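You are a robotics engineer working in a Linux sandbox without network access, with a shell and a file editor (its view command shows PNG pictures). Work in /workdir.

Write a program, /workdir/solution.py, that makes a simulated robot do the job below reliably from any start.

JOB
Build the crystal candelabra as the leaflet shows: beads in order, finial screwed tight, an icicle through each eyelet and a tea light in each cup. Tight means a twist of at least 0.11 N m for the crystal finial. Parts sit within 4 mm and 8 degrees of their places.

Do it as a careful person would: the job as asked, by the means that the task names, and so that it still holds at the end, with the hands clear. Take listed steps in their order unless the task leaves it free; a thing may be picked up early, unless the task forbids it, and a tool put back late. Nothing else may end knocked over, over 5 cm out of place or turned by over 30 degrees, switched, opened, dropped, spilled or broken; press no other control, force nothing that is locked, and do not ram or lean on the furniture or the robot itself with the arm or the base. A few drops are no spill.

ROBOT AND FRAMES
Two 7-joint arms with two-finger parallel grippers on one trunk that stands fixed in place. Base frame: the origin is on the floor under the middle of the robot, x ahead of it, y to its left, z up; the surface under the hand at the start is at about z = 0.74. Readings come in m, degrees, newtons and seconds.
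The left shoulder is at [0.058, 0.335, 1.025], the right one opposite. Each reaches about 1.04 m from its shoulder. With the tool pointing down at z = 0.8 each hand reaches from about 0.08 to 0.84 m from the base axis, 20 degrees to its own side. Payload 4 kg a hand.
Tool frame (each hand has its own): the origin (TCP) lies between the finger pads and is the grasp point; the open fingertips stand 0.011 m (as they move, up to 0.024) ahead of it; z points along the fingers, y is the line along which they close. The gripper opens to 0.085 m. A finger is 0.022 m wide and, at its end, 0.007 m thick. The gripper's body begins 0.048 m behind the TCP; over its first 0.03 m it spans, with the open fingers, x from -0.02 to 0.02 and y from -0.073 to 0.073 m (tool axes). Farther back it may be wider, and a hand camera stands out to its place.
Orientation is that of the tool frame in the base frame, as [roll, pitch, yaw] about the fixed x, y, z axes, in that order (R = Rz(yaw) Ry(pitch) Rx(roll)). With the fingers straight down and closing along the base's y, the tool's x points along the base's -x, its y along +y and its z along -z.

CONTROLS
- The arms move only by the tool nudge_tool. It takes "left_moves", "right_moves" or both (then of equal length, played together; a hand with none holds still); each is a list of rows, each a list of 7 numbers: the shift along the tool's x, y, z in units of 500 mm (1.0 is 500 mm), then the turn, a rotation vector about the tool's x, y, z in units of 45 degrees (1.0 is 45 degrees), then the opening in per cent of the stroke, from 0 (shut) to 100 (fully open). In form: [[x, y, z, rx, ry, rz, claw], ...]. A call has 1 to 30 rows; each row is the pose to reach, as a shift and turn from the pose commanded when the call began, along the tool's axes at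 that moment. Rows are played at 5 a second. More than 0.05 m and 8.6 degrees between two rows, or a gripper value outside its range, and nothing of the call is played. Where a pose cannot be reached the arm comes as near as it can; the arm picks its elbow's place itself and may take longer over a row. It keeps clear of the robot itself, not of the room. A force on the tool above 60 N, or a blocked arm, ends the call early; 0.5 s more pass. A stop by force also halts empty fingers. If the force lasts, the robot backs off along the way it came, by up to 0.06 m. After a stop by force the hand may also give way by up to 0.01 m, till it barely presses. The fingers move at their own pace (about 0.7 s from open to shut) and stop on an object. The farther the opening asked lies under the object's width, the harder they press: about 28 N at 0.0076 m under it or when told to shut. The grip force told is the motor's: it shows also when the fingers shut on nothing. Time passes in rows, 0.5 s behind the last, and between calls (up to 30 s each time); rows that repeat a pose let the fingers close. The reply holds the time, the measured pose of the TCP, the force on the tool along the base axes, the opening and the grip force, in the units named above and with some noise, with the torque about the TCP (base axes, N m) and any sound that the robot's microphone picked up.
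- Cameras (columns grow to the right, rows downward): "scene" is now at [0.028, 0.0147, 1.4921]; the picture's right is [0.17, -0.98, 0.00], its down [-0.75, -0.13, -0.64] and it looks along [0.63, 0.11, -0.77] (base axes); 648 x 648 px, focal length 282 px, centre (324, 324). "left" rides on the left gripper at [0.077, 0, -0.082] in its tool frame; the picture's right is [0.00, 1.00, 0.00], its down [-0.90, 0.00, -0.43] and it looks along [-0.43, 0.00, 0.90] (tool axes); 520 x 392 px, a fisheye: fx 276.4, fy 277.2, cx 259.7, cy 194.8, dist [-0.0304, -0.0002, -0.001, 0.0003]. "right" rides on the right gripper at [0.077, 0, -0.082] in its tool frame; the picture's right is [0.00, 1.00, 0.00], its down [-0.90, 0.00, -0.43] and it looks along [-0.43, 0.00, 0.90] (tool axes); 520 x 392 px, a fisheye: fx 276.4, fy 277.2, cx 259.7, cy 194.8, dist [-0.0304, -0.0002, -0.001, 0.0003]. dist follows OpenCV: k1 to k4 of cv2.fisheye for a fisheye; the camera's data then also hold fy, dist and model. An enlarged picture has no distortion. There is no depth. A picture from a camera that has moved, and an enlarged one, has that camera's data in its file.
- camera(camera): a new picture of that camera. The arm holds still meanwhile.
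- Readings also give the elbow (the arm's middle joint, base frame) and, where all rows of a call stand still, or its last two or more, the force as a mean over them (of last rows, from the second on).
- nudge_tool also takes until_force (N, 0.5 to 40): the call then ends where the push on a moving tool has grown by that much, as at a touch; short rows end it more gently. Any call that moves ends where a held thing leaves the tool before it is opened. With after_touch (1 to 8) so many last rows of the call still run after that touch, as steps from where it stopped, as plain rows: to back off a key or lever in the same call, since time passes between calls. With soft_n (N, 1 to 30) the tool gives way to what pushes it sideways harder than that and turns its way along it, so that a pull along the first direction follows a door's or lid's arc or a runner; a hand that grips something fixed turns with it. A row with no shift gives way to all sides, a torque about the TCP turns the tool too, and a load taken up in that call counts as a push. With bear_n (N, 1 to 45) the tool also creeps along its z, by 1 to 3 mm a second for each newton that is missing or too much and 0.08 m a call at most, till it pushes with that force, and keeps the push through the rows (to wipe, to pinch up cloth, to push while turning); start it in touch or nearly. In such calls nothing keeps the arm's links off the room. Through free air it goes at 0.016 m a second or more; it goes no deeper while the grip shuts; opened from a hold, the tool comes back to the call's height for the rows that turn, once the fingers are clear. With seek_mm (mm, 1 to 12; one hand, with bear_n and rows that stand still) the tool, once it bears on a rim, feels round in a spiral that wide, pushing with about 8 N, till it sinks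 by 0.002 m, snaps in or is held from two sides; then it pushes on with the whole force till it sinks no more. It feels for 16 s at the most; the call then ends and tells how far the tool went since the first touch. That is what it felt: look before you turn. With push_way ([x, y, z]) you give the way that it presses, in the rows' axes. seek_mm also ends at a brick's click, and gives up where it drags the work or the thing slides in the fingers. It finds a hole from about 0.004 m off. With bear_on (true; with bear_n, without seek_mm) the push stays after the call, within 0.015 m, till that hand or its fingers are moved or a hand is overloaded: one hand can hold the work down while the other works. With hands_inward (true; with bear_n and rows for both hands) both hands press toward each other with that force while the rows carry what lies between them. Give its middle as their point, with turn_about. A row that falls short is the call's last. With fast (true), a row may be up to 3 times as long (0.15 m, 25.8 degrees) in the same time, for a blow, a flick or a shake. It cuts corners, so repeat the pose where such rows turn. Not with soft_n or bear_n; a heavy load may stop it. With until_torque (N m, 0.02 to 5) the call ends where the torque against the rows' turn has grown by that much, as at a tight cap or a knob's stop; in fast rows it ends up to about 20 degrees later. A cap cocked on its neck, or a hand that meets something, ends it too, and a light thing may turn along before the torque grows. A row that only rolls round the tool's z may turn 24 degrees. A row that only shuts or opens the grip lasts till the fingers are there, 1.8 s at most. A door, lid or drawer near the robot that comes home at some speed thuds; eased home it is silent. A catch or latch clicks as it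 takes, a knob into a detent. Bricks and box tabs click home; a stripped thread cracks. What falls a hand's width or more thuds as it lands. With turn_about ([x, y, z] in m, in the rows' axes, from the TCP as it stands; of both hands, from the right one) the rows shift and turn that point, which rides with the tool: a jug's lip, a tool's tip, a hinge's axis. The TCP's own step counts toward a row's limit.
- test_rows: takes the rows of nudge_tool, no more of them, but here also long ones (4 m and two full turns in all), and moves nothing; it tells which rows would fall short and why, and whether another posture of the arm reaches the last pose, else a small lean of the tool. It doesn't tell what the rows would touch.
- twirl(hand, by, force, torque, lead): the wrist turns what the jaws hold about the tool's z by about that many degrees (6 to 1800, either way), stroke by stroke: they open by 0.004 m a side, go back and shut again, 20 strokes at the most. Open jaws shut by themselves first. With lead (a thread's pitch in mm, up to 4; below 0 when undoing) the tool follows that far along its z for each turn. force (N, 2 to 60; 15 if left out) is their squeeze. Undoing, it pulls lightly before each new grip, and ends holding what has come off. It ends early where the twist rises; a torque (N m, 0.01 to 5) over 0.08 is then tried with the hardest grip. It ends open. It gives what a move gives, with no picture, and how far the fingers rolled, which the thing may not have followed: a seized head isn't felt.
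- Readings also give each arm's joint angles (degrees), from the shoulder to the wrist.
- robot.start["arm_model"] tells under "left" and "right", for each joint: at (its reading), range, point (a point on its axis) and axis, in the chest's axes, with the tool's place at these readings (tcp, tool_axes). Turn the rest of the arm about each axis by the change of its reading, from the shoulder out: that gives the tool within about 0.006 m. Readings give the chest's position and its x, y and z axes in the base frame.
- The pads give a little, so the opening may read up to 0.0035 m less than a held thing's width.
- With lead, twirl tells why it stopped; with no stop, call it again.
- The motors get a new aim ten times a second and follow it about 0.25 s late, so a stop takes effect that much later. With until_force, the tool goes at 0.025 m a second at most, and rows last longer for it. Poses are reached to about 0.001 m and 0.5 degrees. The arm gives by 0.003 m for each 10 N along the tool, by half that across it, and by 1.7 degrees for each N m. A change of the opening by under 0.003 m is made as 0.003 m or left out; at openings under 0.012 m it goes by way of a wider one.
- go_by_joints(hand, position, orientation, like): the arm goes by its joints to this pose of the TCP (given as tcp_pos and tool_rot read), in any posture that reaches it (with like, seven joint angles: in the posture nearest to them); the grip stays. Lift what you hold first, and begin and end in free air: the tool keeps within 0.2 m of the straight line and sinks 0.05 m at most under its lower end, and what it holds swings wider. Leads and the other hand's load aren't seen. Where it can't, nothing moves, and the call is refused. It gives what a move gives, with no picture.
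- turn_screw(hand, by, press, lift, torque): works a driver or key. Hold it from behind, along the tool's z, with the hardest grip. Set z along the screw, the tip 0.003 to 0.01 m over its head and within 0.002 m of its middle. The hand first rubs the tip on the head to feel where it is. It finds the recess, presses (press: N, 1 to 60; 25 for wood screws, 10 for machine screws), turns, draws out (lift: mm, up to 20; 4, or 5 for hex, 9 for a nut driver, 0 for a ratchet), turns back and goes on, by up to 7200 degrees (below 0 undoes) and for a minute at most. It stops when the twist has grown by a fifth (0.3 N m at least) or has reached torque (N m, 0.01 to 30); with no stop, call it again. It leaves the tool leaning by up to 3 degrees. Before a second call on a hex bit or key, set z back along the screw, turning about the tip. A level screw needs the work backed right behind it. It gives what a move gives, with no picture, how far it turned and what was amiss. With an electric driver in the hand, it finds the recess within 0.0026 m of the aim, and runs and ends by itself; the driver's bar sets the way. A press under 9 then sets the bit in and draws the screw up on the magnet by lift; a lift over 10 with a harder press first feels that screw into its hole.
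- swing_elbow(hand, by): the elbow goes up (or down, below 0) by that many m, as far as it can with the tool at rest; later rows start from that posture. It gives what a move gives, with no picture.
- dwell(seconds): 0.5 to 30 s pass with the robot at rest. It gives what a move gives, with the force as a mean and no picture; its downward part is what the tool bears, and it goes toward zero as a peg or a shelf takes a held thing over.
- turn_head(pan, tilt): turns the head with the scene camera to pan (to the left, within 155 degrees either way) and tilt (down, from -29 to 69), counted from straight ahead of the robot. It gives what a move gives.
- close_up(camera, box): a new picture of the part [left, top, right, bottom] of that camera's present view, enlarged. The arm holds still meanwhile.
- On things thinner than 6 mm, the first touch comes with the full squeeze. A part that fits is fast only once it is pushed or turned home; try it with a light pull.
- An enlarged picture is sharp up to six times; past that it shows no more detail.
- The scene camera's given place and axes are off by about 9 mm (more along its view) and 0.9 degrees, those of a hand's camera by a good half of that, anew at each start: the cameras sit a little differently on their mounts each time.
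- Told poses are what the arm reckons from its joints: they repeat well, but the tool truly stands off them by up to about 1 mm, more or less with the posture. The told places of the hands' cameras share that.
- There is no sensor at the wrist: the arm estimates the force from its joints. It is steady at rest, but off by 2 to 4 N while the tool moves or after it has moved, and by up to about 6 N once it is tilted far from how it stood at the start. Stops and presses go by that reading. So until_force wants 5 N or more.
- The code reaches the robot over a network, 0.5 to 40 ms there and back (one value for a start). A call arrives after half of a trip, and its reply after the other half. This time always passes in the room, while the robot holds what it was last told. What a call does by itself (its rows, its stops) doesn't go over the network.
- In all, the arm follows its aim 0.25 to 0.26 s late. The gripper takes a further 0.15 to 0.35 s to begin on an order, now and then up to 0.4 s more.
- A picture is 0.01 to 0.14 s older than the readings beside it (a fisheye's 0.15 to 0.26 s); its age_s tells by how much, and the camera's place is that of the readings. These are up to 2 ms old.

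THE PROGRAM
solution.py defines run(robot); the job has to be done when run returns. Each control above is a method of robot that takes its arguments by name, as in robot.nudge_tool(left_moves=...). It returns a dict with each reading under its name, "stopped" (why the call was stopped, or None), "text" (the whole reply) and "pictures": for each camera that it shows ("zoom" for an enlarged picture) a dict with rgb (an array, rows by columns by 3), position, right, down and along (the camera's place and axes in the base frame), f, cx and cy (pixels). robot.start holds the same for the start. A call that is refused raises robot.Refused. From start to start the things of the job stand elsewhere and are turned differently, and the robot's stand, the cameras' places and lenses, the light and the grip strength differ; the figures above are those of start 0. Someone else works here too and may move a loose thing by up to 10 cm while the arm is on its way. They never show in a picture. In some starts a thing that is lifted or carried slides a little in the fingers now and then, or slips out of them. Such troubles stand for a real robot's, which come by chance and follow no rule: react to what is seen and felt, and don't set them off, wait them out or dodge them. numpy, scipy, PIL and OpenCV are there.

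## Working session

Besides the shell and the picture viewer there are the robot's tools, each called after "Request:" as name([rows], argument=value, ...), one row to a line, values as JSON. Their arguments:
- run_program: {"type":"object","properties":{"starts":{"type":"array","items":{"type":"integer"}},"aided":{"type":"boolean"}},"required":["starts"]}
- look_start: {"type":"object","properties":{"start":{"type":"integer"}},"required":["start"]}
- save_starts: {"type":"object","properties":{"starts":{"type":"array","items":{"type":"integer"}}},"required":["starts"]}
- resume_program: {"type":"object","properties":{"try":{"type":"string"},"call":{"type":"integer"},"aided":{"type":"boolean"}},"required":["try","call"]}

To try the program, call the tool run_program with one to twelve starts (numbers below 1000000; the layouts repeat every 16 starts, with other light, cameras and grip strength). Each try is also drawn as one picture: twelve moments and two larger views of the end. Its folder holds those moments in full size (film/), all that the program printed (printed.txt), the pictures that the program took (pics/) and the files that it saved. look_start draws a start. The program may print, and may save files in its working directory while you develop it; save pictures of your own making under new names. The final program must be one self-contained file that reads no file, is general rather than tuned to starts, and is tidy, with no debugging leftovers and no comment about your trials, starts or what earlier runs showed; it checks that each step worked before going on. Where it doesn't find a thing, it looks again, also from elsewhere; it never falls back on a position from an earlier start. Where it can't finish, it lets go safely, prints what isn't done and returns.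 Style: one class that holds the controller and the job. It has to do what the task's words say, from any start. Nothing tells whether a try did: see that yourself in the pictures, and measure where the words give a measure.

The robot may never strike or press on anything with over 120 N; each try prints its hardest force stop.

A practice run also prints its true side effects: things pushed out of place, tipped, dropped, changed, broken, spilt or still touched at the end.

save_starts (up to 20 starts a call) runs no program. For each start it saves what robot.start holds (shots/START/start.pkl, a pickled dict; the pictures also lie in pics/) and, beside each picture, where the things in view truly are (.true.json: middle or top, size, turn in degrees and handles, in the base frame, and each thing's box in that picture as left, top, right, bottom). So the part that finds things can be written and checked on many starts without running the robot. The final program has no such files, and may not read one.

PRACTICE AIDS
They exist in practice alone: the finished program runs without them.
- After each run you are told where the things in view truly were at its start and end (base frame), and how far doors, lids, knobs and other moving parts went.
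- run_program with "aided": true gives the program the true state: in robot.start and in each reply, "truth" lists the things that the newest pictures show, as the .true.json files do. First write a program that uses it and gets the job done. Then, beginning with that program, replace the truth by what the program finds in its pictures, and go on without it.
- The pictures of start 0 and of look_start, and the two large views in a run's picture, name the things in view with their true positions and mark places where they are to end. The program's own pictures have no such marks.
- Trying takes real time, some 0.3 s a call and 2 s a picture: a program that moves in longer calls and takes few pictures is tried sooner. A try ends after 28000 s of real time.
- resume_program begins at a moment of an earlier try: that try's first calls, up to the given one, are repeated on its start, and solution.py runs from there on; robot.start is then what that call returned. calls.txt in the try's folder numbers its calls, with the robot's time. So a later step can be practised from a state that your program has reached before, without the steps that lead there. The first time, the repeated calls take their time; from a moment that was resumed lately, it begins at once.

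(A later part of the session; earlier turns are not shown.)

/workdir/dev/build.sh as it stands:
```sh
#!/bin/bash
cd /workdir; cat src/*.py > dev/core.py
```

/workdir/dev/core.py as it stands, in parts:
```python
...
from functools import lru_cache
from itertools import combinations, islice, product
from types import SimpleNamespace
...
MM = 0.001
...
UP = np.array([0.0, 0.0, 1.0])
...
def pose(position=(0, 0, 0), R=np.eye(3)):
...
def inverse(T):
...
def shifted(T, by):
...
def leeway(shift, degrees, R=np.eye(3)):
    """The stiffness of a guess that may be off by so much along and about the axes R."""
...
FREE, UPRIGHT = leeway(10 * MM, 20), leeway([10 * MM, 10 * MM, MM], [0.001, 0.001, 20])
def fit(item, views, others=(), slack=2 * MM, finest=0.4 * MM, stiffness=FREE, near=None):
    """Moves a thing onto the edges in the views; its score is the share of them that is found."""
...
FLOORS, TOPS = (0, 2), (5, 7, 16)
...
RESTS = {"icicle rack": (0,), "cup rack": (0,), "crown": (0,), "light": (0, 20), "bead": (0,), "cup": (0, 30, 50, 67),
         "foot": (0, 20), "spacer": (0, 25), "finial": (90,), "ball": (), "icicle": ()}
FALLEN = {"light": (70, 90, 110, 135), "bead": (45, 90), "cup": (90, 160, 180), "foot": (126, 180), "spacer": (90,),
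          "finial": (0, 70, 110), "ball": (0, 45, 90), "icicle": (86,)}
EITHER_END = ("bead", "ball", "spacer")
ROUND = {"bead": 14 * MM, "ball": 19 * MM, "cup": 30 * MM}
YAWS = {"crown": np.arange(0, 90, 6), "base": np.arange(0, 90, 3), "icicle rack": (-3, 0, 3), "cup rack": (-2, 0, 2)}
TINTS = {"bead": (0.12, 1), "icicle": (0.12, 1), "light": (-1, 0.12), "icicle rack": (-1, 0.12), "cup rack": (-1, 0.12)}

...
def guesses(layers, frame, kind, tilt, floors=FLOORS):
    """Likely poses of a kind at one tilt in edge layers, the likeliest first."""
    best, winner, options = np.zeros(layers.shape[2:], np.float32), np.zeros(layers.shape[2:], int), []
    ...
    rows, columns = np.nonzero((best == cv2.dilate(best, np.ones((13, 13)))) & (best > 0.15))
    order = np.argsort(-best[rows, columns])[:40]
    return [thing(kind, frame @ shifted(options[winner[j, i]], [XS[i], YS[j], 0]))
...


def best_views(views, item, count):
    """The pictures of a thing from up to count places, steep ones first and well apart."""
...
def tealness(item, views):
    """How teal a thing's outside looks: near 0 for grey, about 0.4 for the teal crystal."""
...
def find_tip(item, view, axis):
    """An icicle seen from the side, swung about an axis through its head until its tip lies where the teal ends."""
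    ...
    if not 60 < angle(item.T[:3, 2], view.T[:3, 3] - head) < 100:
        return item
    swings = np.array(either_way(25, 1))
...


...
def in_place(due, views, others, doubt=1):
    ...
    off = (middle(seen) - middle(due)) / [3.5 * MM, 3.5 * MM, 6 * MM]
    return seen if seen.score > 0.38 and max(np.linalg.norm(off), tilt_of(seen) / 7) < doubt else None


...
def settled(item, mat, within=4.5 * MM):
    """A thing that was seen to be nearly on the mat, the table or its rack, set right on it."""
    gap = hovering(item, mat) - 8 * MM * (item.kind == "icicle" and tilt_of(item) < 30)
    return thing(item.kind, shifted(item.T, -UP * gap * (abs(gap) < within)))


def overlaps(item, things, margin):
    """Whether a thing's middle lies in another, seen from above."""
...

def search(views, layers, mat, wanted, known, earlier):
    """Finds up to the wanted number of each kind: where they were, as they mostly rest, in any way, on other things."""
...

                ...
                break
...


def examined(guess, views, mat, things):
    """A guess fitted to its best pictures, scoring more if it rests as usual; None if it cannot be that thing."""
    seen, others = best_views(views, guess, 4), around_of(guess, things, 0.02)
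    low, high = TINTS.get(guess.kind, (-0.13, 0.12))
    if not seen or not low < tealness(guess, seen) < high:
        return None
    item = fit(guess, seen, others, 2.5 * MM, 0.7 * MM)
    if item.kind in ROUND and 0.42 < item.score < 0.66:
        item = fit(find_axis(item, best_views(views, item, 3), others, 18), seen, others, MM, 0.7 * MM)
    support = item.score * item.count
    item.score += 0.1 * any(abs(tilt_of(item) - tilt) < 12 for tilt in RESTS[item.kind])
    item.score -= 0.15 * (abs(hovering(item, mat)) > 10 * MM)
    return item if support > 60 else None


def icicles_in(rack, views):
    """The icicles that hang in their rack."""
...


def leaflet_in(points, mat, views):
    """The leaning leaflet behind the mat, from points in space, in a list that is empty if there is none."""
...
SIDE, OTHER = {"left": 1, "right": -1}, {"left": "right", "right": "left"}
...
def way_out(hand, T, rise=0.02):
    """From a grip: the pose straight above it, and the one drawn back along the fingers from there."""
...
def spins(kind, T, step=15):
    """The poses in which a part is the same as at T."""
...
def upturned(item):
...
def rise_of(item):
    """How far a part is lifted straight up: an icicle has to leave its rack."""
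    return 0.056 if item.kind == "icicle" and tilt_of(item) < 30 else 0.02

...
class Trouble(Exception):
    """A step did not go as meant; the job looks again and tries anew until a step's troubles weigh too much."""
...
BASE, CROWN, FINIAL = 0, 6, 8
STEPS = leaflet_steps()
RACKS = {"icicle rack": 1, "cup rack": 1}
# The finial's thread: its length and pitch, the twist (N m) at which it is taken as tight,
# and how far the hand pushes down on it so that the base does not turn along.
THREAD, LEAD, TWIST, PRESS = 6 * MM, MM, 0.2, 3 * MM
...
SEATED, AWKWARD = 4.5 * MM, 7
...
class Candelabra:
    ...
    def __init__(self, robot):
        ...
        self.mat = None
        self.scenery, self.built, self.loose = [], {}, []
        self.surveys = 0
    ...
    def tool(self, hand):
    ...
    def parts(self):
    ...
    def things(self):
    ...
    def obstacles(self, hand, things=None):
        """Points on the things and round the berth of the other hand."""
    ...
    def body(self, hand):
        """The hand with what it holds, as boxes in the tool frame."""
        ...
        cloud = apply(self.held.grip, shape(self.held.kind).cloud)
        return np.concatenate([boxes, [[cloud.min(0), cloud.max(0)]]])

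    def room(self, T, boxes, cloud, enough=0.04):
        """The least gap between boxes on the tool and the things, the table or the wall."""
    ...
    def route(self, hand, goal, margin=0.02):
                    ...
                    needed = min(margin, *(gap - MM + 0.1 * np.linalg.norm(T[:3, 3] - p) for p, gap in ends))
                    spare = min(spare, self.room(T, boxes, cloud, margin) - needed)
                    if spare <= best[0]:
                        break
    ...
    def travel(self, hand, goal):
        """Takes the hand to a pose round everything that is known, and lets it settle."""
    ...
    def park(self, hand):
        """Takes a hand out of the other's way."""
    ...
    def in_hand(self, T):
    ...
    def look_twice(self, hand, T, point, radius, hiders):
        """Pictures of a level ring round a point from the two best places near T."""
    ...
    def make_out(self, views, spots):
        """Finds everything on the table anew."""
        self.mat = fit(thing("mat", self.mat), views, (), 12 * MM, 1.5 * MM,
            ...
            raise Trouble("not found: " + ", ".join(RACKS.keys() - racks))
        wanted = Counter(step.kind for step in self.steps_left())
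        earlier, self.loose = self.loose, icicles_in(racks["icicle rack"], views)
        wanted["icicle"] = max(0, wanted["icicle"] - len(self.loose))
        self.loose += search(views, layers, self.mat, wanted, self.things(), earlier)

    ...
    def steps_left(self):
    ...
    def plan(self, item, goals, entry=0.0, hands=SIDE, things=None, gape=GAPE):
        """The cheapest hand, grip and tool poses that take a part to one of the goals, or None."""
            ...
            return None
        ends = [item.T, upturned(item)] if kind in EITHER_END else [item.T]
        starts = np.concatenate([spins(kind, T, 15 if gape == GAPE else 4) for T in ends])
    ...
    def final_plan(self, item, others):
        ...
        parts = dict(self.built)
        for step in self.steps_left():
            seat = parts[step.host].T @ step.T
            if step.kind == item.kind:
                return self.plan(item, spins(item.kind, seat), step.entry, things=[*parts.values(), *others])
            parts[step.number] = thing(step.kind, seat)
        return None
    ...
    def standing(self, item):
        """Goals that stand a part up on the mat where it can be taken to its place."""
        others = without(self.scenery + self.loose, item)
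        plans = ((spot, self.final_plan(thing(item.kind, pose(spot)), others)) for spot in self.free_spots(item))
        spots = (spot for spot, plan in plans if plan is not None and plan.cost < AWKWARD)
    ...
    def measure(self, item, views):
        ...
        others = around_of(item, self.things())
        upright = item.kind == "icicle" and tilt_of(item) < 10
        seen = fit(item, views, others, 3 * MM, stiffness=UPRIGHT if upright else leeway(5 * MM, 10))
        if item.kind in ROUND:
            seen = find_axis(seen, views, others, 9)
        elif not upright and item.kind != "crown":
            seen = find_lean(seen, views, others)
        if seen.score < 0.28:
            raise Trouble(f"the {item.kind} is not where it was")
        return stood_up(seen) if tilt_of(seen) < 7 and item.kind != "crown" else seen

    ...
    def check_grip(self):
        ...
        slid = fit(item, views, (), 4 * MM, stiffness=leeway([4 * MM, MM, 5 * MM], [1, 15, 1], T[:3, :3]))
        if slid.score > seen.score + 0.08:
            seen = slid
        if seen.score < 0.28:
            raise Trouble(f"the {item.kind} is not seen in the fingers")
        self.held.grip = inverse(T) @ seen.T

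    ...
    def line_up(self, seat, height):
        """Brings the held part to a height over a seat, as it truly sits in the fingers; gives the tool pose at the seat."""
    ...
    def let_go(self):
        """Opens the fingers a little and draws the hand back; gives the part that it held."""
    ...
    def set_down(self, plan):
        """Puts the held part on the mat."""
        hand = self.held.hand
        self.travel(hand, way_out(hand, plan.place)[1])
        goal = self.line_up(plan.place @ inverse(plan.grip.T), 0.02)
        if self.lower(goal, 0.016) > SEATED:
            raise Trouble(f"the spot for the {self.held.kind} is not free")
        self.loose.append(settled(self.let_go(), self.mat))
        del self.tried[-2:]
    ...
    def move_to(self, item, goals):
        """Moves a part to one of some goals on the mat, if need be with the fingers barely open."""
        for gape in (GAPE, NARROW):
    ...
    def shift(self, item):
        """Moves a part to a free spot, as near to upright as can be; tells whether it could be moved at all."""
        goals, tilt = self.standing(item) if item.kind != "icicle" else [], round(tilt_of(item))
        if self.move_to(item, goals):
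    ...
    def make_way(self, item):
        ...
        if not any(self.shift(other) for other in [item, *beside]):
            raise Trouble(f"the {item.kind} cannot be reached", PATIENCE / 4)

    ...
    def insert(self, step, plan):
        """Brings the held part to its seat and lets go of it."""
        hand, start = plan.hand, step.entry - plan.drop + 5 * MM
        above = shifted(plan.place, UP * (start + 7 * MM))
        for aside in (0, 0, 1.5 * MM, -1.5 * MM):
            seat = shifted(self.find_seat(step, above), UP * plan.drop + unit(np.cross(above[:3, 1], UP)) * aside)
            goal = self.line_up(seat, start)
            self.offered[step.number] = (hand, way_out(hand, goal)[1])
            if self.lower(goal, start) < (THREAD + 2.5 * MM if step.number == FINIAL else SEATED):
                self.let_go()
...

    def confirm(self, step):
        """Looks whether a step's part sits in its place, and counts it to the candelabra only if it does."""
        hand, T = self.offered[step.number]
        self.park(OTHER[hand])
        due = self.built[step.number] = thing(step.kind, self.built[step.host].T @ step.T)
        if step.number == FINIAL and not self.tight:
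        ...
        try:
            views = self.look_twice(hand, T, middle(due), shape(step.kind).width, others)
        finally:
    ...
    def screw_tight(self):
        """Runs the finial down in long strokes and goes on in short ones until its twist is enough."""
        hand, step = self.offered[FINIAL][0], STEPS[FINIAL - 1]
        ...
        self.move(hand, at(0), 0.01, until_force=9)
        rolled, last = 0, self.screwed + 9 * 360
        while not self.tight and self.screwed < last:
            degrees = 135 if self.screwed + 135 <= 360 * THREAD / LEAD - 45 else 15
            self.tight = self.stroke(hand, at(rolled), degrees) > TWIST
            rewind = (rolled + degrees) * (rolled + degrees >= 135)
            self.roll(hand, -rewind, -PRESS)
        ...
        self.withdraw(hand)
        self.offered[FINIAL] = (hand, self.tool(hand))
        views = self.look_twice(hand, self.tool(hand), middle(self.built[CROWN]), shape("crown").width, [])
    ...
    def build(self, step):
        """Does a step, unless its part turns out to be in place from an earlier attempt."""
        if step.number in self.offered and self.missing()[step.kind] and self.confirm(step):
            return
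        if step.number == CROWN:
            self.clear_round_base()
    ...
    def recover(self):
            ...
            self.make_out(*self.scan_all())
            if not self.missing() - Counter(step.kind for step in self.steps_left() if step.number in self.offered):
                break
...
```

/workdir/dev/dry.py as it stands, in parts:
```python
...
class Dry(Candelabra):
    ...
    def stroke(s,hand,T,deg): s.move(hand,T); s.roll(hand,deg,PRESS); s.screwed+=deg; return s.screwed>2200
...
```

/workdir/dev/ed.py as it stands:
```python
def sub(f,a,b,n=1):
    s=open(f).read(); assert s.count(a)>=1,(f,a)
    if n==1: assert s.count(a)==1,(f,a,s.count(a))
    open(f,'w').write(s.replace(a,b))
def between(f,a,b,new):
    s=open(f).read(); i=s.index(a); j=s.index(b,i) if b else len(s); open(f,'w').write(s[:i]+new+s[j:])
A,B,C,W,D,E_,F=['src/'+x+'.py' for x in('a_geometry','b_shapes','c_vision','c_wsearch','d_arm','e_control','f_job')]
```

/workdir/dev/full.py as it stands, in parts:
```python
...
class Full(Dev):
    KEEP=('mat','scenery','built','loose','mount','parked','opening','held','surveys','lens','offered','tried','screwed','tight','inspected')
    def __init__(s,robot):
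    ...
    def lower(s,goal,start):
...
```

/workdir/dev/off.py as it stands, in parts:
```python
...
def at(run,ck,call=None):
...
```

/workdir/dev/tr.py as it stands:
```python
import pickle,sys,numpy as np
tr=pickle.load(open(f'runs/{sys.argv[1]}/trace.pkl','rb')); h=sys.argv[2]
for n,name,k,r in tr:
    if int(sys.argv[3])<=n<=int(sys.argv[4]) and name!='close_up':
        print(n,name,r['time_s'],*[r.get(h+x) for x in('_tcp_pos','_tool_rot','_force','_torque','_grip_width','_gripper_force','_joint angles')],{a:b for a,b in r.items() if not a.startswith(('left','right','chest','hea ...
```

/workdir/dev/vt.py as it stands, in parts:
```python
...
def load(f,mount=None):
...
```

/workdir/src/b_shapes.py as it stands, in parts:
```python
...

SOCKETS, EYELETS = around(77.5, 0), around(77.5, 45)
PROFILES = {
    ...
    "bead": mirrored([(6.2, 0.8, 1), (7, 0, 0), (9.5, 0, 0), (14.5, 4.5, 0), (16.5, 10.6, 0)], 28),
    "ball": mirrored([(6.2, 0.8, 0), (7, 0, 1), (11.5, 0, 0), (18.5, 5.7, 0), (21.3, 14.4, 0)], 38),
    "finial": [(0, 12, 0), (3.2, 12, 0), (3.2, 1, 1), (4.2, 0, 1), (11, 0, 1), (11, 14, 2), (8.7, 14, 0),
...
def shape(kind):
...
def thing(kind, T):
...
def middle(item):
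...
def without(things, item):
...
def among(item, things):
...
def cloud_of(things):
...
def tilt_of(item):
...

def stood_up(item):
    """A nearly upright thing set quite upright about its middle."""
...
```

```bash
cd /workdir && for r in 022_start32 022_start41; do echo $r; sed -n '/STEP 8 finial/,/STEP 9/p' runs/$r/log.txt | grep -v "refit\|measured\|world\|STOP\|slid\|fit take\|find_seat\|fit measure" | sed 's/  */ /g' | awk '/stroke/{printf "%s:%s ",$4,$6;next}{print substr($0,1,100)}' | tail -22; echo; done; grep stroke runs/022_start32/log.txt | sed -n '1p;8p;14,24p' | cut -c1-130; grep -h "in_place finial" runs/02[12]*/log.txt | sed 's/.*d\[\(.*\)\] w.*/\1/' | awk '{printf "%s ",$3}'
```

```text
022_start32
[673 794s] took pitch -45 lift 0 lean 49,45 drop 0 w 0.026 F 28.9
[678 803s] fit check_grip finial 0.67 n118 d[0.2 0.4 0.1] w[ 0.7 -3.4 -0.6]
[680 807s] lower left 0.8 off [0.2 0. ] [-2.2, 0.2, 5.5]
[682 811s] take finial [ 0.676 -0.13 0.774] tilt 0 seat right 0 3.8
[693 828s] took pitch 0 lift 0 lean 0,0 drop 0 w 0.0276 F 36.7
[700 835s] fit check_grip finial 0.67 n157 d[-0.2 0.7 0.1] w[-0.2 1.2 0. ]
[702 839s] lower left 4.7 off [-0. 1.] [-0.2, 0.5, 0.2]
[708 846s] fit in_place finial 0.65 n280 d[ 0.2 0.8 -2. ] w[-0.4 0.2 -0.5]
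[708 846s] STEP screw
135:0.00 270:0.02 405:0.03 540:0.22 [743 917s] fit in_place finial 0.63 n255 d[-0.5 1.1 6.1] w[0.2 0.4 0.9]
[743 917s] PRINT Looking again: the finial does not come tight
[845 966s] STEP 8 finial real 2273 cpu 127
[853 993s] fit in_place finial 0.60 n255 d[-0.2 0.4 2.2] w[0.1 0.4 1.1]
[853 993s] STEP screw
675:-0.02 810:0.01 945:0.01 1080:-0.12 1215:0.00 1350:0.08 1485:0.00 1620:0.05 1755:0.04 1890:-0.02 2025:-0.05 2040:0.01 2055:0.11 2070:-0.02 2085:0.03 2100:-0.02 2115:0.02 2130:0.02 2145:0.03 2160:0.06 2175:0.09 2190:0.23 [976 1237s] fit in_place finial 0.69 n255 d[2.1 0.5 0.8] w[ 0.4 0.2 -0.1]
[976 1237s] UPSET icicle 62
[976 1237s] take icicle [0.555 0.175 0.788] tilt 0 aside left 12 3.3
[990 1269s] took pitch 12 lift 0 lean 12,50 drop 0 w 0.0156 F 38.0
[993 1274s] fit check_grip icicle 0.82 n48 d[0.3 0.3 0.1] w[-0.2 0.6 -0. ]
[995 1278s] lower left -1.1 off [-0.2 0.1] [-1.3, 1.1, 0.8]
[997 1281s] UPSET done
[1089 1333s] STEP 9 icicle real 3348 cpu 142

022_start41
[443 527s] STEP 8 finial real 1123 cpu 61
[443 527s] take finial [ 0.646 -0.207 0.774] tilt 0 seat right 0 0.3
[453 543s] took pitch 0 lift 0 lean 0,0 drop 0 w 0.0264 F 18.3
[460 550s] fit check_grip finial 0.56 n139 d[0.4 0.1 1.1] w[-0.1 0.7 0. ]
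[462 554s] lower left 5.6 off [-0.2 -0.8] [0.0, -2.6, 2.3]
[468 560s] fit in_place finial 0.69 n257 d[ 0. -1.1 -1. ] w[0.5 0. 0. ]
[468 560s] STEP screw
135:0.01 270:0.09 405:-0.05 540:-0.01 675:0.11 810:-0.02 945:0.05 1080:0.01 1215:0.02 1350:0.05 1485:-0.02 1620:-0.07 1755:0.01 1890:0.06 2025:0.02 2040:-0.01 2055:0.00 2070:0.00 2085:0.00 2100:0.00 2115:-0.04 2130:0.08 2145:0.11 2160:0.16 2175:0.16 2190:0.30 [611 826s] fit in_place finial 0.70 n264 d[-1.1 0.3 0.3] w[ 0.3 -0.2 -0.8]
[611 826s] UPSET icicle 62
[611 826s] take icicle [0.583 0.053 0.788] tilt 0 aside left -36 3.1
[622 848s] took pitch -24 lift 0 lean 24,38 drop 0 w 0.0159 F 15.5
[625 852s] fit check_grip icicle 0.74 n84 d[ 0.6 -0.1 0.3] w[ 0. 1.5 -0. ]
[627 856s] lower left -0.4 off [-0.7 0.1] [-1.6, -2.6, 1.0]
[629 859s] UPSET done
[738 923s] STEP 9 icicle real 2367 cpu 76

[717 868s]  stroke 135 twist 0.00 [0.5846, 0.0633, 0.9675] [2.1, 1.1, 2.8] 0.0264 [47.9, -57.2]
[875 1042s]  stroke 1080 twist -0.12 [0.5852, 0.063, 0.9586] [2.1, -0.6, 2.7] 0.0256 [47.8, -57.4]
[905 1112s]  stroke 1890 twist -0.02 [0.5852, 0.0645, 0.9591] [1.2, 2.4, 4.7] 0.026 [47.7, -58.1]
[910 1123s]  stroke 2025 twist -0.05 [0.5859, 0.064, 0.9593] [0.6, 1.4, 3.9] 0.026 [47.4, -57.5]
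[915 1133s]  stroke 2040 twist 0.01 [0.5861, 0.0626, 0.9589] [2.2, 1.1, 4.1] 0.0256 [27.8, 40.2]
[920 1142s]  stroke 2055 twist 0.11 [0.586, 0.0622, 0.9577] [2.7, 0.6, 4.0] 0.0256 [27.9, 26.3]
[925 1151s]  stroke 2070 twist -0.02 [0.5853, 0.0635, 0.9558] [2.7, -0.3, 3.5] 0.026 [28.8, 11.3]
[930 1160s]  stroke 2085 twist 0.03 [0.5849, 0.063, 0.9559] [0.3, 0.4, 1.8] 0.026 [29.4, -2.6]
[935 1169s]  stroke 2100 twist -0.02 [0.5848, 0.0631, 0.9581] [-2.9, 1.1, 2.5] 0.0256 [30.1, -16.9]
[940 1177s]  stroke 2115 twist 0.02 [0.5851, 0.0634, 0.9583] [0.9, 1.2, 3.6] 0.026 [30.5, -31.0]
[945 1186s]  stroke 2130 twist 0.02 [0.5848, 0.0639, 0.9577] [-0.3, 1.3, 4.2] 0.0256 [31.6, -45.4]
[950 1195s]  stroke 2145 twist 0.03 [0.5859, 0.0638, 0.9588] [0.7, 2.7, 3.2] 0.026 [32.3, -59.1]
[955 1204s]  stroke 2160 twist 0.06 [0.5854, 0.0638, 0.9584] [1.8, 1.8, 5.4] 0.026 [32.8, -73.5]
-0.1 -0.8 -0.9 -0.5 0.5 1.2 0. -1. -0.2 -0.2 -0.3 1.7 -2. 6.1 2.2 0.8 -0.6 2.4 -1. 0.3 -0.3 0.7 
```

```bash
cd /workdir && for f in runs/019*/log.txt runs/02[12]*/log.txt; do grep -q stroke $f && { echo -n "${f:5:11} "; grep stroke $f | tail -4 | awk '{printf "%s:%s ",$4,$6}'; grep -A3 stroke $f | grep "refit base" | tail -3 | head -1 | sed 's/.*base//; s/  */ /g'; }; done; cat runs/022_start41/printed.txt | head; ls runs/022_start41 | grep -v "^s[0-9c]\|^ck"
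```

```text
019_start12 2145:0.06 2160:0.10 2175:0.15 2190:0.29  0.69 n230 d[-0.9 -0.4 -1.1] w[-0. -0. -0.5]
019_start14 2145:0.03 2160:0.06 2175:0.16 2190:0.30  0.62 n223 d[ 1.5 -1.1 -0.1] w[-0. 0. -0.1]
019_start15 2145:0.02 2160:0.04 2175:0.13 2190:0.24  0.60 n260 d[-1.1 0.6 0.6] w[0. 0. 0.3]
021_start19 2145:-0.02 2160:0.07 2175:0.11 2190:0.26  0.60 n239 d[ 1.5 1.2 -0.6] w[-0. 0. 0.2]
021_start21 2175:0.13 2190:0.08 2205:0.19 2220:0.47  0.60 n314 d[ 0.4 0.3 -1.4] w[ 0. 0. -0.4]
021_start22 2145:0.02 2160:0.06 2175:0.13 2190:0.30  0.64 n302 d[ 0.7 0.2 -0.4] w[-0. -0. -4.2]
021_start24 2160:0.04 2175:0.11 2190:0.17 2205:0.27  0.65 n259 d[ 0.2 -0.7 0.6] w[ 0. 0. -1.1]
021_start26 2130:0.01 2145:0.01 2160:0.08 2175:0.30  0.62 n283 d[-0.8 -1.5 1. ] w[0. 0. 0.1]
021_start29 2130:0.01 2145:0.06 2160:0.01 2175:0.24  0.67 n255 d[-0.4 -0.6 -2.7] w[0. 0. 0.3]
022_start32 2145:0.03 2160:0.06 2175:0.09 2190:0.23  0.63 n314 d[-1.3 0.3 -0.1] w[ 0. -0. -1.1]
022_start33 2130:0.02 2145:0.07 2160:0.00 2175:0.45  0.66 n239 d[-1. 0.1 -0.8] w[-0. -0. -4.4]
022_start41 2145:0.11 2160:0.16 2175:0.16 2190:0.30  0.65 n257 d[ 1.2 -0.9 -0.9] w[ 0. 0. -0.3]
022_start43 2130:0.05 2145:0.06 2160:0.09 2175:0.22  0.62 n242 d[ 1.6 -2.1 -1.8] w[0. 0. 0.1]
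built 11 calls 1115
calls.txt
film
film.png
log.txt
pics
printed.txt
solution.py
trace.pkl
```

```bash
cd /workdir && python dev/tr.py 022_start33 right 136 137 | cut -c1-150; python dev/tr.py 022_start33 right 175 181 | sed 's/\[[^]]*,[^]]*,[^]]*,[^]]*\]//' | cut -c1-220; grep -B6 -A1 "finial slipped" runs/022_start32/log.txt | cut -c1-130;  python dev/tr.py 022_start32 left 503 507 | sed 's/\[[^]]*,[^]]*,[^]]*,[^]]*\]//' | cut -c1-200; cat dev/dryfall.py | head -60
```

```text
136 nudge_tool 114.5 [0.6557, -0.2745, 0.7725] [179.9, 44.8, 124.8] [0.4, -0.3, 1.2] [-0.01, 0.03, 0.14] 0.0495 41.3 [40.9, 58.9, 24.7, 90.3, 43.3, 35
137 nudge_tool 116.2 [0.6304, -0.2403, 0.8353] [179.9, 44.8, 124.8] [0.7, 1.7, -1.4] [-0.41, 0.09, -0.18] 0.0495 41.8 [44.4, 51.0, 22.5, 91.5, 41.6, 4
175 nudge_tool 165.1 [0.6206, -0.0734, 0.9383] [179.5, 52.7, -89.6] [-2.0, -1.0, 2.5] [-0.26, 0.02, -0.1] 0.0492 38.9  {'stopped': "stopped in row 12 (right hand): the force on the tool changed by as much as was asked; t
176 nudge_tool 166.3 [0.6212, -0.073, 0.9676] [179.7, 53.1, -89.4] [-1.8, -0.9, 2.1] [-0.18, -0.12, -0.3] 0.0492 38.7  {}
177 nudge_tool 168.7 [0.6203, -0.072, 0.969] [-179.7, -0.2, -89.5] [1.5, 0.4, 2.8] [0.0, 0.11, 0.12] 0.0488 37.6  {}
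178 nudge_tool 169.7 [0.6225, -0.0854, 0.9567] [179.7, 0.3, -75.0] [-0.4, -0.5, 0.2] [0.14, -0.06, -0.04] 0.0409 8.4  {'stopped': 'stopped in row 3 (right hand): the held thing left the tool; the commanded pose is now th
179 nudge_tool 171.0 [0.6227, -0.0851, 0.9568] [179.6, 0.3, -74.9] [0.0, -0.5, 0.6] [-0.03, 0.0, -0.06] 0.0505 0.0  {'heard': 'thud'}
180 nudge_tool 172.8 [0.6228, -0.0858, 1.0364] [179.6, 0.3, -74.9] [-0.5, -0.6, -0.5] [0.02, -0.14, 0.06] 0.0505 0.0  {}
181 nudge_tool 176.0 [0.5315, -0.2384, 1.0556] [174.1, 0.4, 12.9] [0.2, -0.2, -0.2] [-0.12, 0.07, 0.07] 0.0851 0.1  {}
[494 616s]  took None
[494 616s] take finial [ 0.676 -0.192  0.762] tilt 91 aside right -45 5.5
[499 622s]   fit measure finial 0.65 n290 d[-0.4  0.5  1.2] w[3.2 6.  0.4]
[499 622s]   measured 0.64 tilt 87 d[-0.4  0.4  1.2]
[502 627s]   fit take finial 0.76 n136 d[ 0.1 -0.2  0. ] w[ 0. -0. -0.]
[505 632s] STOP nudge_tool stopped in row 5 (right hand): the held thing left the tool; the commanded pose is now the measured one
[505 632s] PRINT Looking again: the finial slipped out
[615 696s]   fit refit base 0.60 n1001 d[ 0.  -0.3 -0.6] w[ 0. -0.  0.]
503 nudge_tool 628.8 [0.481, 0.5015, 1.0514] [180.0, 0.0, 45.0] [-0.6, 0.8, 0.2] [-0.04, -0.1, 0.07] 0.0352 0.1  {}
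504 nudge_tool 630.5 [0.481, 0.5016, 1.0514] [180.0, 0.0, 45.0] [-0.8, 0.7, 0.1] [-0.02, -0.12, 0.07] 0.0352 0.1  {}
505 nudge_tool 631.9 [0.4811, 0.5014, 1.0514] [180.0, 0.0, 44.9] [-1.0, 1.0, 0.2] [-0.07, -0.15, 0.07] 0.0352 0.0  {'stopped': 'stopped in row 5 (right hand): the held thing left the tool; the command
506 nudge_tool 633.0 [0.481, 0.5016, 1.0514] [180.0, 0.0, 45.0] [-0.8, 0.7, 0.0] [-0.03, -0.13, 0.08] 0.0352 0.0  {}
507 nudge_tool 634.7 [0.4809, 0.5016, 1.0514] [180.0, 0.0, 45.0] [-1.2, 0.0, -0.5] [0.08, -0.16, 0.08] 0.0352 0.0  {}
# dry run of single steps with the part fallen in odd ways: python dev/dryfall.py world...
from dry import *
import copy
from off import plot
core.print=lambda *a:None
CASES=[('foot',126),('foot',180),('bead',90),('spacer',90),('ball',45),('ball',90),('icicle',86),('icicle',86),('icicle',-86),('cup',67),('cup',90),('cup',180),('light',90),('light',135)]
if os.environ.get('K'): CASES=[c for c in CASES if c[0] in os.environ['K']]
for n in map(int,sys.argv[1:]):
    c=Dry(n); c.out=[]; rng=np.random.default_rng(n); c.park('right'); c.park('left'); done=set(); res=[]
    for st in STEPS:
        if st.kind not in done:
            done.add(st.kind)
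            for kind,t in CASES:
                if kind!=st.kind: continue
                d=copy.copy(c)
                for k in('state','built','loose','parked','opening','offered','tried','failures'): setattr(d,k,copy.deepcopy(getattr(c,k)))
                d.out=[]; mine=[i for i in d.loose if i.kind==kind]; it=mine[0]; d.loose=[i for i in d.loose if i.kind!=kind]
                for _ in range(200):
                    if t<0:
                        rack=[r for r in d.scenery if r.kind=='icicle rack'][0]; it.T=shifted(template(kind,-t,int(rng.uniform(0,360)))[0],apply(rack.T,[rng.uniform(-.05,.05),0,.056])); break
                    p=middle(mine[-1])*[1,1,0]+[*rng.normal(0,.04,2),0]; p[2]=floor_under(p,d.mat); T=shifted(template(kind,t,int(rng.uniform(0,360)))[0],p)
                    if cKDTree(cloud_of(d.things())).query(cloud_of([thing(kind,T)])[1:])[0].min()>.003 and not overlaps(thing(kind,T),d.things(),.003): it=thing(kind,T); break
                d.loose.append(it); t0=time.time()
                im=plot(d,kind); im=im[150:520,140:1040]
                try: d.build(st); r='ok'
                except Trouble as e: r='FAIL '+str(e)[-14:]; cv2.putText(im,f'{n} {kind}@{t}',(5,20),0,.7,(0,0,255),2); cv2.imwrite(f'/tmp/fail_{n}_{len(res)}.png',im)
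                res.append(f'{kind}@{t} {r} {len(d.out)}'+(f' t{time.time()-t0:.0f}' if time.time()-t0>15 else '')+(' '+str(d.out) if os.environ.get('V') else ''))
        c.build(st)
        if st.number==FINIAL: c.screw_tight()
    print(n,' | '.join(res),flush=True)
```

```bash
cd /workdir && cat > dev/t8.py <<'E'
from off import *
run='022_start33'; P=pickle.load(open(f'runs/{run}/s00.pkl','rb'))
g=[p for p in P if p['who']=='check_grip' and not p['a']]
c=at(run,125,173); grip=inverse(c.tool('right'))@g[-1]['res']; c=at(run,125,146); grip0=inverse(c.tool('right'))@g[0]['item']
for n in (176,177,178):
    c=at(run,125,n); c.built[0].T=[p for p in P if p['who']=='find_seat'][-1]['res']; c.loose=[i for i in c.loose if i.kind!='foot']; T=c.tool('right'); o=[]
    for G in (grip,grip0):
        c.held=SimpleNamespace(kind='foot',hand='right',grip=G); o+=[c.room(T,c.body('right'),c.obstacles('right')),cKDTree(cloud_of(c.parts())[1:]).query(cloud_of(c.in_hand(T))[1:])[0].min()]
    print(n,np.round(o,4))
E
python dev/t8.py; cat dev/dry.py
```

```text
176 [-0.0065  0.013  -0.0063  0.0139]
177 [-0.0029  0.0016 -0.0023  0.0006]
178 [0.004  0.0089 0.003  0.0059]
# kinematic dry run of the planner on saved worlds
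import sys,os; sys.path.insert(0,'/workdir/dev')
from devbot import *
def nofit(item,*a,**k): return SimpleNamespace(kind=item.kind,T=item.T.copy(),score=1,count=999)
core.fit=core.find_axis=core.find_lean=nofit
class Refused(Exception): pass
class Dry(Candelabra):
    def __init__(s,n):
        st=pickle.load(open(f'/workdir/shots/{n%16}/start.pkl','rb'))
        super().__init__(SimpleNamespace(start=st,Refused=Refused)); vars(s).update(pickle.load(open(f'/workdir/dev/world{n}.pkl','rb'))); s.built=dict(enumerate(s.built)) if isinstance(s.built,list) else s.built; s.rows=0; s.calls=0; s.looks=0; s.grasp=None
    def call(s,name,**k):
        s.calls+=1
        if name=='nudge_tool':
            h='left' if 'left_moves' in k else 'right'; T0=s.tool(h); j=s.state[h+'_joint angles'][6]; s.rows+=len(k[h+'_moves'])+2.5; prev=np.eye(4)
            for r in k[h+'_moves']:
                P=pose(np.array(r[:3])*.5,turn(np.radians(np.array(r[3:6])*45))); d=inverse(prev)@P; prev=P
                assert np.linalg.norm(d[:3,3])<.05 and np.degrees(np.linalg.norm(turn_vector(d[:3,:3])))<(24 if np.linalg.norm(d[:3,3])<1e-6 and d[2,2]>.99999 else 8.6),'row too long'
                T=T0@P; a=posture(h,T); j+=wrap(a.joints[6]-j)
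            s.state[h+'_tcp_pos']=T[:3,3]; s.state[h+'_tool_rot']=Rotation.from_matrix(T[:3,:3]).as_euler('xyz',degrees=True)
            s.state[h+'_joint angles']=[*a.joints[:6],j]; s.state[h+'_elbow']=a.elbow; w=r[6]/100*STROKE
            s.state[h+'_grip_width']=w+SQUEEZE if s.grasp and h==s.grasp[0] and abs(w+SQUEEZE-girth(s.grasp[1]))<1e-4 else w
            s.state[h+"_gripper_force"]=20
        return dict(stopped='x' if name=='twirl' else None,text='')
    def stroke(s,hand,T,deg): s.move(hand,T); s.roll(hand,deg,PRESS); s.screwed+=deg; return s.screwed>2200
    def find_candelabra(s,*a): pass
    def recover(s):
        it=s.loose[-1]
        if it.kind=='foot' and tilt_of(it)<60: it.T=pose([*middle(it)[:2],MAT_TOP])
    def look(s,*a): s.looks+=1; return SimpleNamespace(hands=[(s.tool(h),s.width(h)) for h in SIDE])
    def take(s,item,goals,entry,plan):
        s.grasp=(plan.hand,item.kind); t0=tilt_of(item); p=super().take(item,goals,entry,plan)
        lean=lambda T:angle(T[:3,2],-UP)
        s.out.append(f"{'' if entry else '>'}{item.kind}{'' if t0<5 else f'@{t0:.0f}'}:"+('NONE' if p is None else f"{p.hand[0]}{p.grip.pitch}"+(f'({lean(p.pick):.0f},{lean(p.place):.0f})' if p.grip.pitch or t0>5 else '')+(f'd{p.drop*1e3:.0f}' if p.drop else '')+f' {p.cost:.1f}'))
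        return p
if __name__=='__main__':
  core.print=lambda *a:None
  for n in map(int,sys.argv[1:]):
    c=Dry(n); c.out=[]; t=time.time()
    try:
        c.park('right'); c.park('left')
        for st in STEPS:
            c.build(st)
            if st.number==FINIAL: c.screw_tight()
    except Trouble as e: c.out.append('TROUBLE '+str(e))
    print(n,f'cpu {time.time()-t:.0f} robot {c.rows/5:.0f}s calls {c.calls} looks {c.looks}',' | '.join(c.out),flush=True)
```

```bash
cd /workdir && python - <<'E'
import sys; sys.path.insert(0,'dev')
from ed import *
sub(B,'''[(6.2, 0.8, 0), (7, 0, 1), (11.5, 0, 0), (18.5, 5.7, 0), (21.3, 14.4, 0)]''','''[(6.2, 0, 1), (11.5, 0, 0), (18.5, 5.7, 0), (21.7, 14.4, 0)]''')
sub(B,'''def stood_up(item):''','''def hangs(item):
    return item.kind == "icicle" and tilt_of(item) < 30


def stood_up(item):''')
# held part as slices
sub(E_,'''        return np.concatenate([boxes, [[cloud.min(0), cloud.max(0)]]])''','''        slices = np.array_split(cloud[np.argsort(cloud[:, 0])], 8)
        return np.concatenate([boxes, [[points.min(0) - [MM, 0, 0], points.max(0) + [MM, 0, 0]] for points in slices]])''')
sub(E_,'''                    spare = min(spare, self.room(T, boxes, cloud, margin) - needed)
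                    if spare <= best[0]:''','''                    room = self.room(T, boxes, cloud, margin)
                    spare = min(spare, room - needed)
                    if spare <= best[0] or room < min(needed - MM, 0.3 * needed):''')
# in_place
sub(W,'''    return seen if seen.score > 0.38 and max(np.linalg.norm(off), tilt_of(seen) / 7) < doubt else None''','''    there = seen.score > 0.52 - 0.07 * doubt and (due.kind != "icicle" or tealness(seen, views) > TEAL)
    return seen if there and max(np.linalg.norm(off), tilt_of(seen) / 7) < doubt else None''')
sub(W,'''TINTS = {"bead": (0.12, 1), "icicle": (0.12, 1), "light": (-1, 0.12), "icicle rack": (-1, 0.12), "cup rack": (-1, 0.12)}''','''TEAL = 0.12
TINTS = {"bead": (TEAL, 1), "icicle": (TEAL, 1), "light": (-1, TEAL), "icicle rack": (-1, TEAL), "cup rack": (-1, TEAL)}''')
sub(W,"(-0.13, 0.12))","(-0.13, TEAL))")
between(W,'def icicles_in','def leaflet_in','''def holes_of(rack):
    """Icicles as they would hang in each hole of their rack."""
    return [thing("icicle", rack.T @ pose(np.array([x, 0, 8]) * MM)) for x in (-63, -21, 21, 63)]


def icicles_in(rack, views):
    """The icicles that hang in their rack."""
    found = []
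    for guess in holes_of(rack):
        seen = best_views(views, guess, 4)
        if tealness(guess, seen) > TEAL:
            found.append(fit(guess, seen, [rack], stiffness=leeway([3 * MM, 3 * MM, 1e-5], 0.001)))
    return found


''')
between(W,'def search(','def examined','''def search(views, layers, mat, wanted, known, earlier, refuted=()):
    """Finds up to the wanted number of each kind: where they were, as they mostly rest, in any way, on other things.
    A find counts less each time that it came to nothing before."""
    def fresh(kind, count, fallen=True, floors=FLOORS):
        stands = [item for item in known if floors == TOPS and item.kind in ("base", *RACKS)]
        taken = found + [item for item in known if not among(item, stands)]
        for tilt in RESTS[kind] + FALLEN.get(kind, ()) * fallen:
            yield from islice((guess for guess in guesses(layers, mat, kind, tilt, floors)
                               if not overlaps(guess, taken, 2 * MM) and (not stands or overlaps(guess, stands, 0))), count)

    parts, found = [item for item in known if item.kind in FALLEN], []
    rounds = [(0.55, lambda kind, _: [item for item in earlier if item.kind == kind]),
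              (0.60, lambda kind, count: fresh(kind, count + 3, False)),
              (0.56, lambda kind, count: fresh(kind, count + 6)),
              (0.47, lambda kind, count: chain(fresh(kind, count + 3, floors=TOPS), fresh(kind, count + 30)))]
    for (least, candidates), kind in product(rounds, RESTS):
        missing, fits = wanted.get(kind, 0) - sum(item.kind == kind for item in found), []
        for guess in candidates(kind, missing) if missing else ():
            item = examined(guess, views, mat, known + found)
            item.score -= 0.1 * sum(other.kind == kind and overlaps(item, [other], 0) for other in refuted)
            if item.score > least and not overlaps(item, parts + found, 0):
                rivals = [other for other in fits if overlaps(item, [other], 0)]
                if all(item.score > other.score for other in rivals):
                    fits = [other for other in fits if not among(other, rivals)] + [item]
            if sum(item.score > 0.76 for item in fits) >= missing:
                break
        found += sorted(fits, key=lambda item: -item.score)[:missing]
    return [settled(stood_up(item) if tilt_of(item) < 7 and item.kind != "crown" else item, mat, 10 * MM)
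            for item in found]


''')
sub(W,"scoring more if it rests as usual; None if it cannot be that thing.","scoring more if it rests as usual and nothing if it cannot be that thing.")
sub(W,'''    if not seen or not low < tealness(guess, seen) < high:
        return None
''','''    if not low < tealness(guess, seen) < high:
        seen = []
''')
sub(W,'''    support = item.score * item.count
''','''    item.score *= item.score * item.count > 60
''')
sub(W,"    return item if support > 60 else None","    return item")
sub(W,"order = np.argsort(-best[rows, columns])[:40]","order = np.argsort(-best[rows, columns])[:80]")
sub(W,'''EITHER_END =''','''RACKS = {"icicle rack": 1, "cup rack": 1}
EITHER_END =''')
sub(E_,'''RACKS = {"icicle rack": 1, "cup rack": 1}\n''','')
sub(A,"import combinations,","import chain, combinations,")
sub(W,'''8 * MM * (item.kind == "icicle" and tilt_of(item) < 30)''','8 * MM * hangs(item)')
sub(D,'''0.056 if item.kind == "icicle" and tilt_of(item) < 30 else 0.02''','SPIKE + 8 * MM if hangs(item) else 0.02')
sub(B,'''SOCKETS, EYELETS =''','''SPIKE = 48 * MM
SOCKETS, EYELETS =''')
# refuted, confirm in the survey
sub(E_,"        self.scenery, self.built, self.loose = [], {}, []","        self.scenery, self.built, self.loose, self.refuted = [], {}, [], []")
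sub(E_,"self.things(), earlier)","self.things(), earlier, self.refuted)")
sub(E_,'''        wanted = Counter(step.kind for step in self.steps_left())
''','''        for step in self.steps_left():
            if step.number in self.offered and step.host in self.built:
                self.confirm(step)
        wanted = Counter(step.kind for step in self.steps_left())
''')
sub(E_,'''"""Finds everything on the table anew."""''','''"""Finds everything on the table anew; a part that was lost near its place may have fallen into it."""''')
sub(F,'''        """Does a step, unless its part turns out to be in place from an earlier attempt."""
        if step.number in self.offered and self.missing()[step.kind] and self.confirm(step):
            return
''','''        """Fetches a step's part, puts it in and looks whether it is there."""
''')
sub(F,'''            if not self.missing() - Counter(step.kind for step in self.steps_left() if step.number in self.offered):''','''            if not self.missing():''')
sub(F,'''        if seen.score < 0.28:
            raise Trouble(f"the {item.kind} is not where it was")''','''        if seen.score < 0.28:
            self.refuted.append(item)
            raise Trouble(f"the {item.kind} is not where it was")''')
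sub(F,'''            raise Trouble(f"the {item.kind} cannot be reached"''','''            self.refuted.append(item)
            raise Trouble(f"the {item.kind} cannot be reached"''')
sub(F,'''            self.offered[step.number] = (hand, way_out(hand, goal)[1])
''','')
sub(F,'''        above = shifted(plan.place, UP * (start + 7 * MM))
        for aside''','''        above = shifted(plan.place, UP * (start + 7 * MM))
        self.offer(step, hand, way_out(hand, plan.place)[1])
        for aside''')
sub(F,'''    def confirm(self, step):''','''    def offer(self, step, hand, T):
        """Notes from where, beside its host, a hand can look at a step's place."""
        self.offered[step.number] = (hand, shifted(T, -self.built[step.host].T[:3, 3]))

    def confirm(self, step):''')
sub(F,'''            views = self.look_twice(hand, T, middle(due), shape(step.kind).width, others)''','''            views = self.look_twice(hand, shifted(T, host[:3, 3]), middle(due), shape(step.kind).width, others)''')
sub(F,'''        hand, T = self.offered[step.number]
        self.park(OTHER[hand])
        due = self.built[step.number] = thing(step.kind, self.built[step.host].T @ step.T)''','''        (hand, T), host = self.offered[step.number], self.built[step.host].T
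        self.park(OTHER[hand])
        due = self.built[step.number] = thing(step.kind, host @ step.T)''')
sub(F,"        self.offered[FINIAL] = (hand, self.tool(hand))","        self.offer(step, hand, self.tool(hand))")
# grip check
sub(F,'''        if slid.score > seen.score + 0.08:
            seen = slid''','''        if slid.score > seen.score + 0.065 + 3 / (1 + seen.count):
            seen = slid''')
sub(F,'''        self.held.grip = inverse(T) @ seen.T''','''        self.held.grip = inverse(T) @ (find_tip(seen, views[0], T[:3, 1]) if item.kind == "icicle" else seen).T''')
# icicle by way of its rack
sub(F,'''        ends = [item.T, upturned(item)]''','''        entry = SPIKE if hangs(thing(kind, goals[0])) else entry
        ends = [item.T, upturned(item)]''')
sub(F,'''        """Goals that stand a part up on the mat where it can be taken to its place."""
        others = without(self.scenery + self.loose, item)
''','''        """Goals that stand a part up where it can be taken to its place: on the mat, or an icicle in its rack."""
        others = without(self.scenery + self.loose, item)
        if item.kind == "icicle":
            holes = [hole for rack in self.scenery if rack.kind == "icicle rack" for hole in holes_of(rack)]
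            return np.array([T for hole in holes if not overlaps(hole, self.loose, 5 * MM) for T in spins("icicle", hole.T)])
''')
sub(F,'''self.standing(item) if item.kind != "icicle" else [], round''','''self.standing(item), round''')
sub(F,'''        """Puts the held part on the mat."""
        hand = self.held.hand
        self.travel(hand, way_out(hand, plan.place)[1])
        goal = self.line_up(plan.place @ inverse(plan.grip.T), 0.02)
        if self.lower(goal, 0.016) > SEATED:''','''        """Puts the held part on the mat or in its rack."""
        hand, seat = self.held.hand, plan.place @ inverse(plan.grip.T)
        rise = rise_of(thing(self.held.kind, seat)) - plan.drop
        self.travel(hand, way_out(hand, plan.place, rise)[1])
        if self.lower(self.line_up(seat, rise), rise - 4 * MM) > SEATED:''')
sub(F,"settled(self.let_go(), self.mat))","settled(self.let_go(), self.mat, plan.drop + SEATED))")
sub(F,'''"""Moves a part to one of some goals on the mat, if''','''"""Moves a part to one of some goals, if''')
sub(F,'''        upright = item.kind == "icicle" and tilt_of(item) < 10
        seen = fit(item, views, others, 3 * MM, stiffness=UPRIGHT if upright else leeway(5 * MM, 10))''','''        seen = fit(item, views, others, 3 * MM, stiffness=UPRIGHT if hangs(item) else leeway(5 * MM, 10))''')
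sub(F,"elif not upright and item.kind","elif not hangs(item) and item.kind")
# twist twice
sub(F,'''        rolled, last = 0, self.screwed + 9 * 360
        while not self.tight and self.screwed < last:
            degrees = 135 if self.screwed + 135 <= 360 * THREAD / LEAD - 45 else 15
            self.tight = self.stroke(hand, at(rolled), degrees) > TWIST
''','''        rolled, last, stiff = 0, self.screwed + 9 * 360, [False]
        while not self.tight and self.screwed < last:
            degrees = 10 if stiff[-1] else 135 if self.screwed + 135 <= 360 * THREAD / LEAD - 45 else 15
            stiff.append(self.stroke(hand, at(rolled), degrees) > TWIST)
            self.tight = sum(stiff[-3:]) > 1
''')
sub(F,"until its twist is enough.","until its twist has twice been enough.")
E
bash dev/build.sh; sed -i "s/'tried','screwed'/'tried','refuted','screwed'/" dev/full.py; sed -i 's/^core.fit=core.find_axis=core.find_lean=nofit/core.fit=core.find_axis=core.find_lean=core.find_tip=nofit; core.tealness=lambda *a:1/' dev/dry.py; (timeout 550 python dev/dry.py 0 1 2 3 4 5 6 7 > o1.txt 2>&1 & timeout 550 python dev/dry.py 8 9 10 11 12 13 14 15 > o2.txt 2>&1; wait); cat o1.txt o2.txt | awk '{n=gsub(/>/,">"); print $1,$3,$5,$7,n, ($0~/TROUBLE|Error/?substr($0,length($0)-150):"")}'
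```

```text
0 26 947s 500 3 
1 22 914s 482 1 
2 23 875s 456 1 
3 21 979s 538 4 
4 22 954s 505 3 
5 18 887s 467 1 
6 20 880s 471 1 
7 23 895s 481 2 
8 26 962s 506 3 
9 20 900s 481 2 
10 21 913s 487 2 
11 27 958s 502 2 
12 19 890s 477 1 
13 21 909s 498 2 
14 22 923s 498 2 
15 21 955s 503 3 
```

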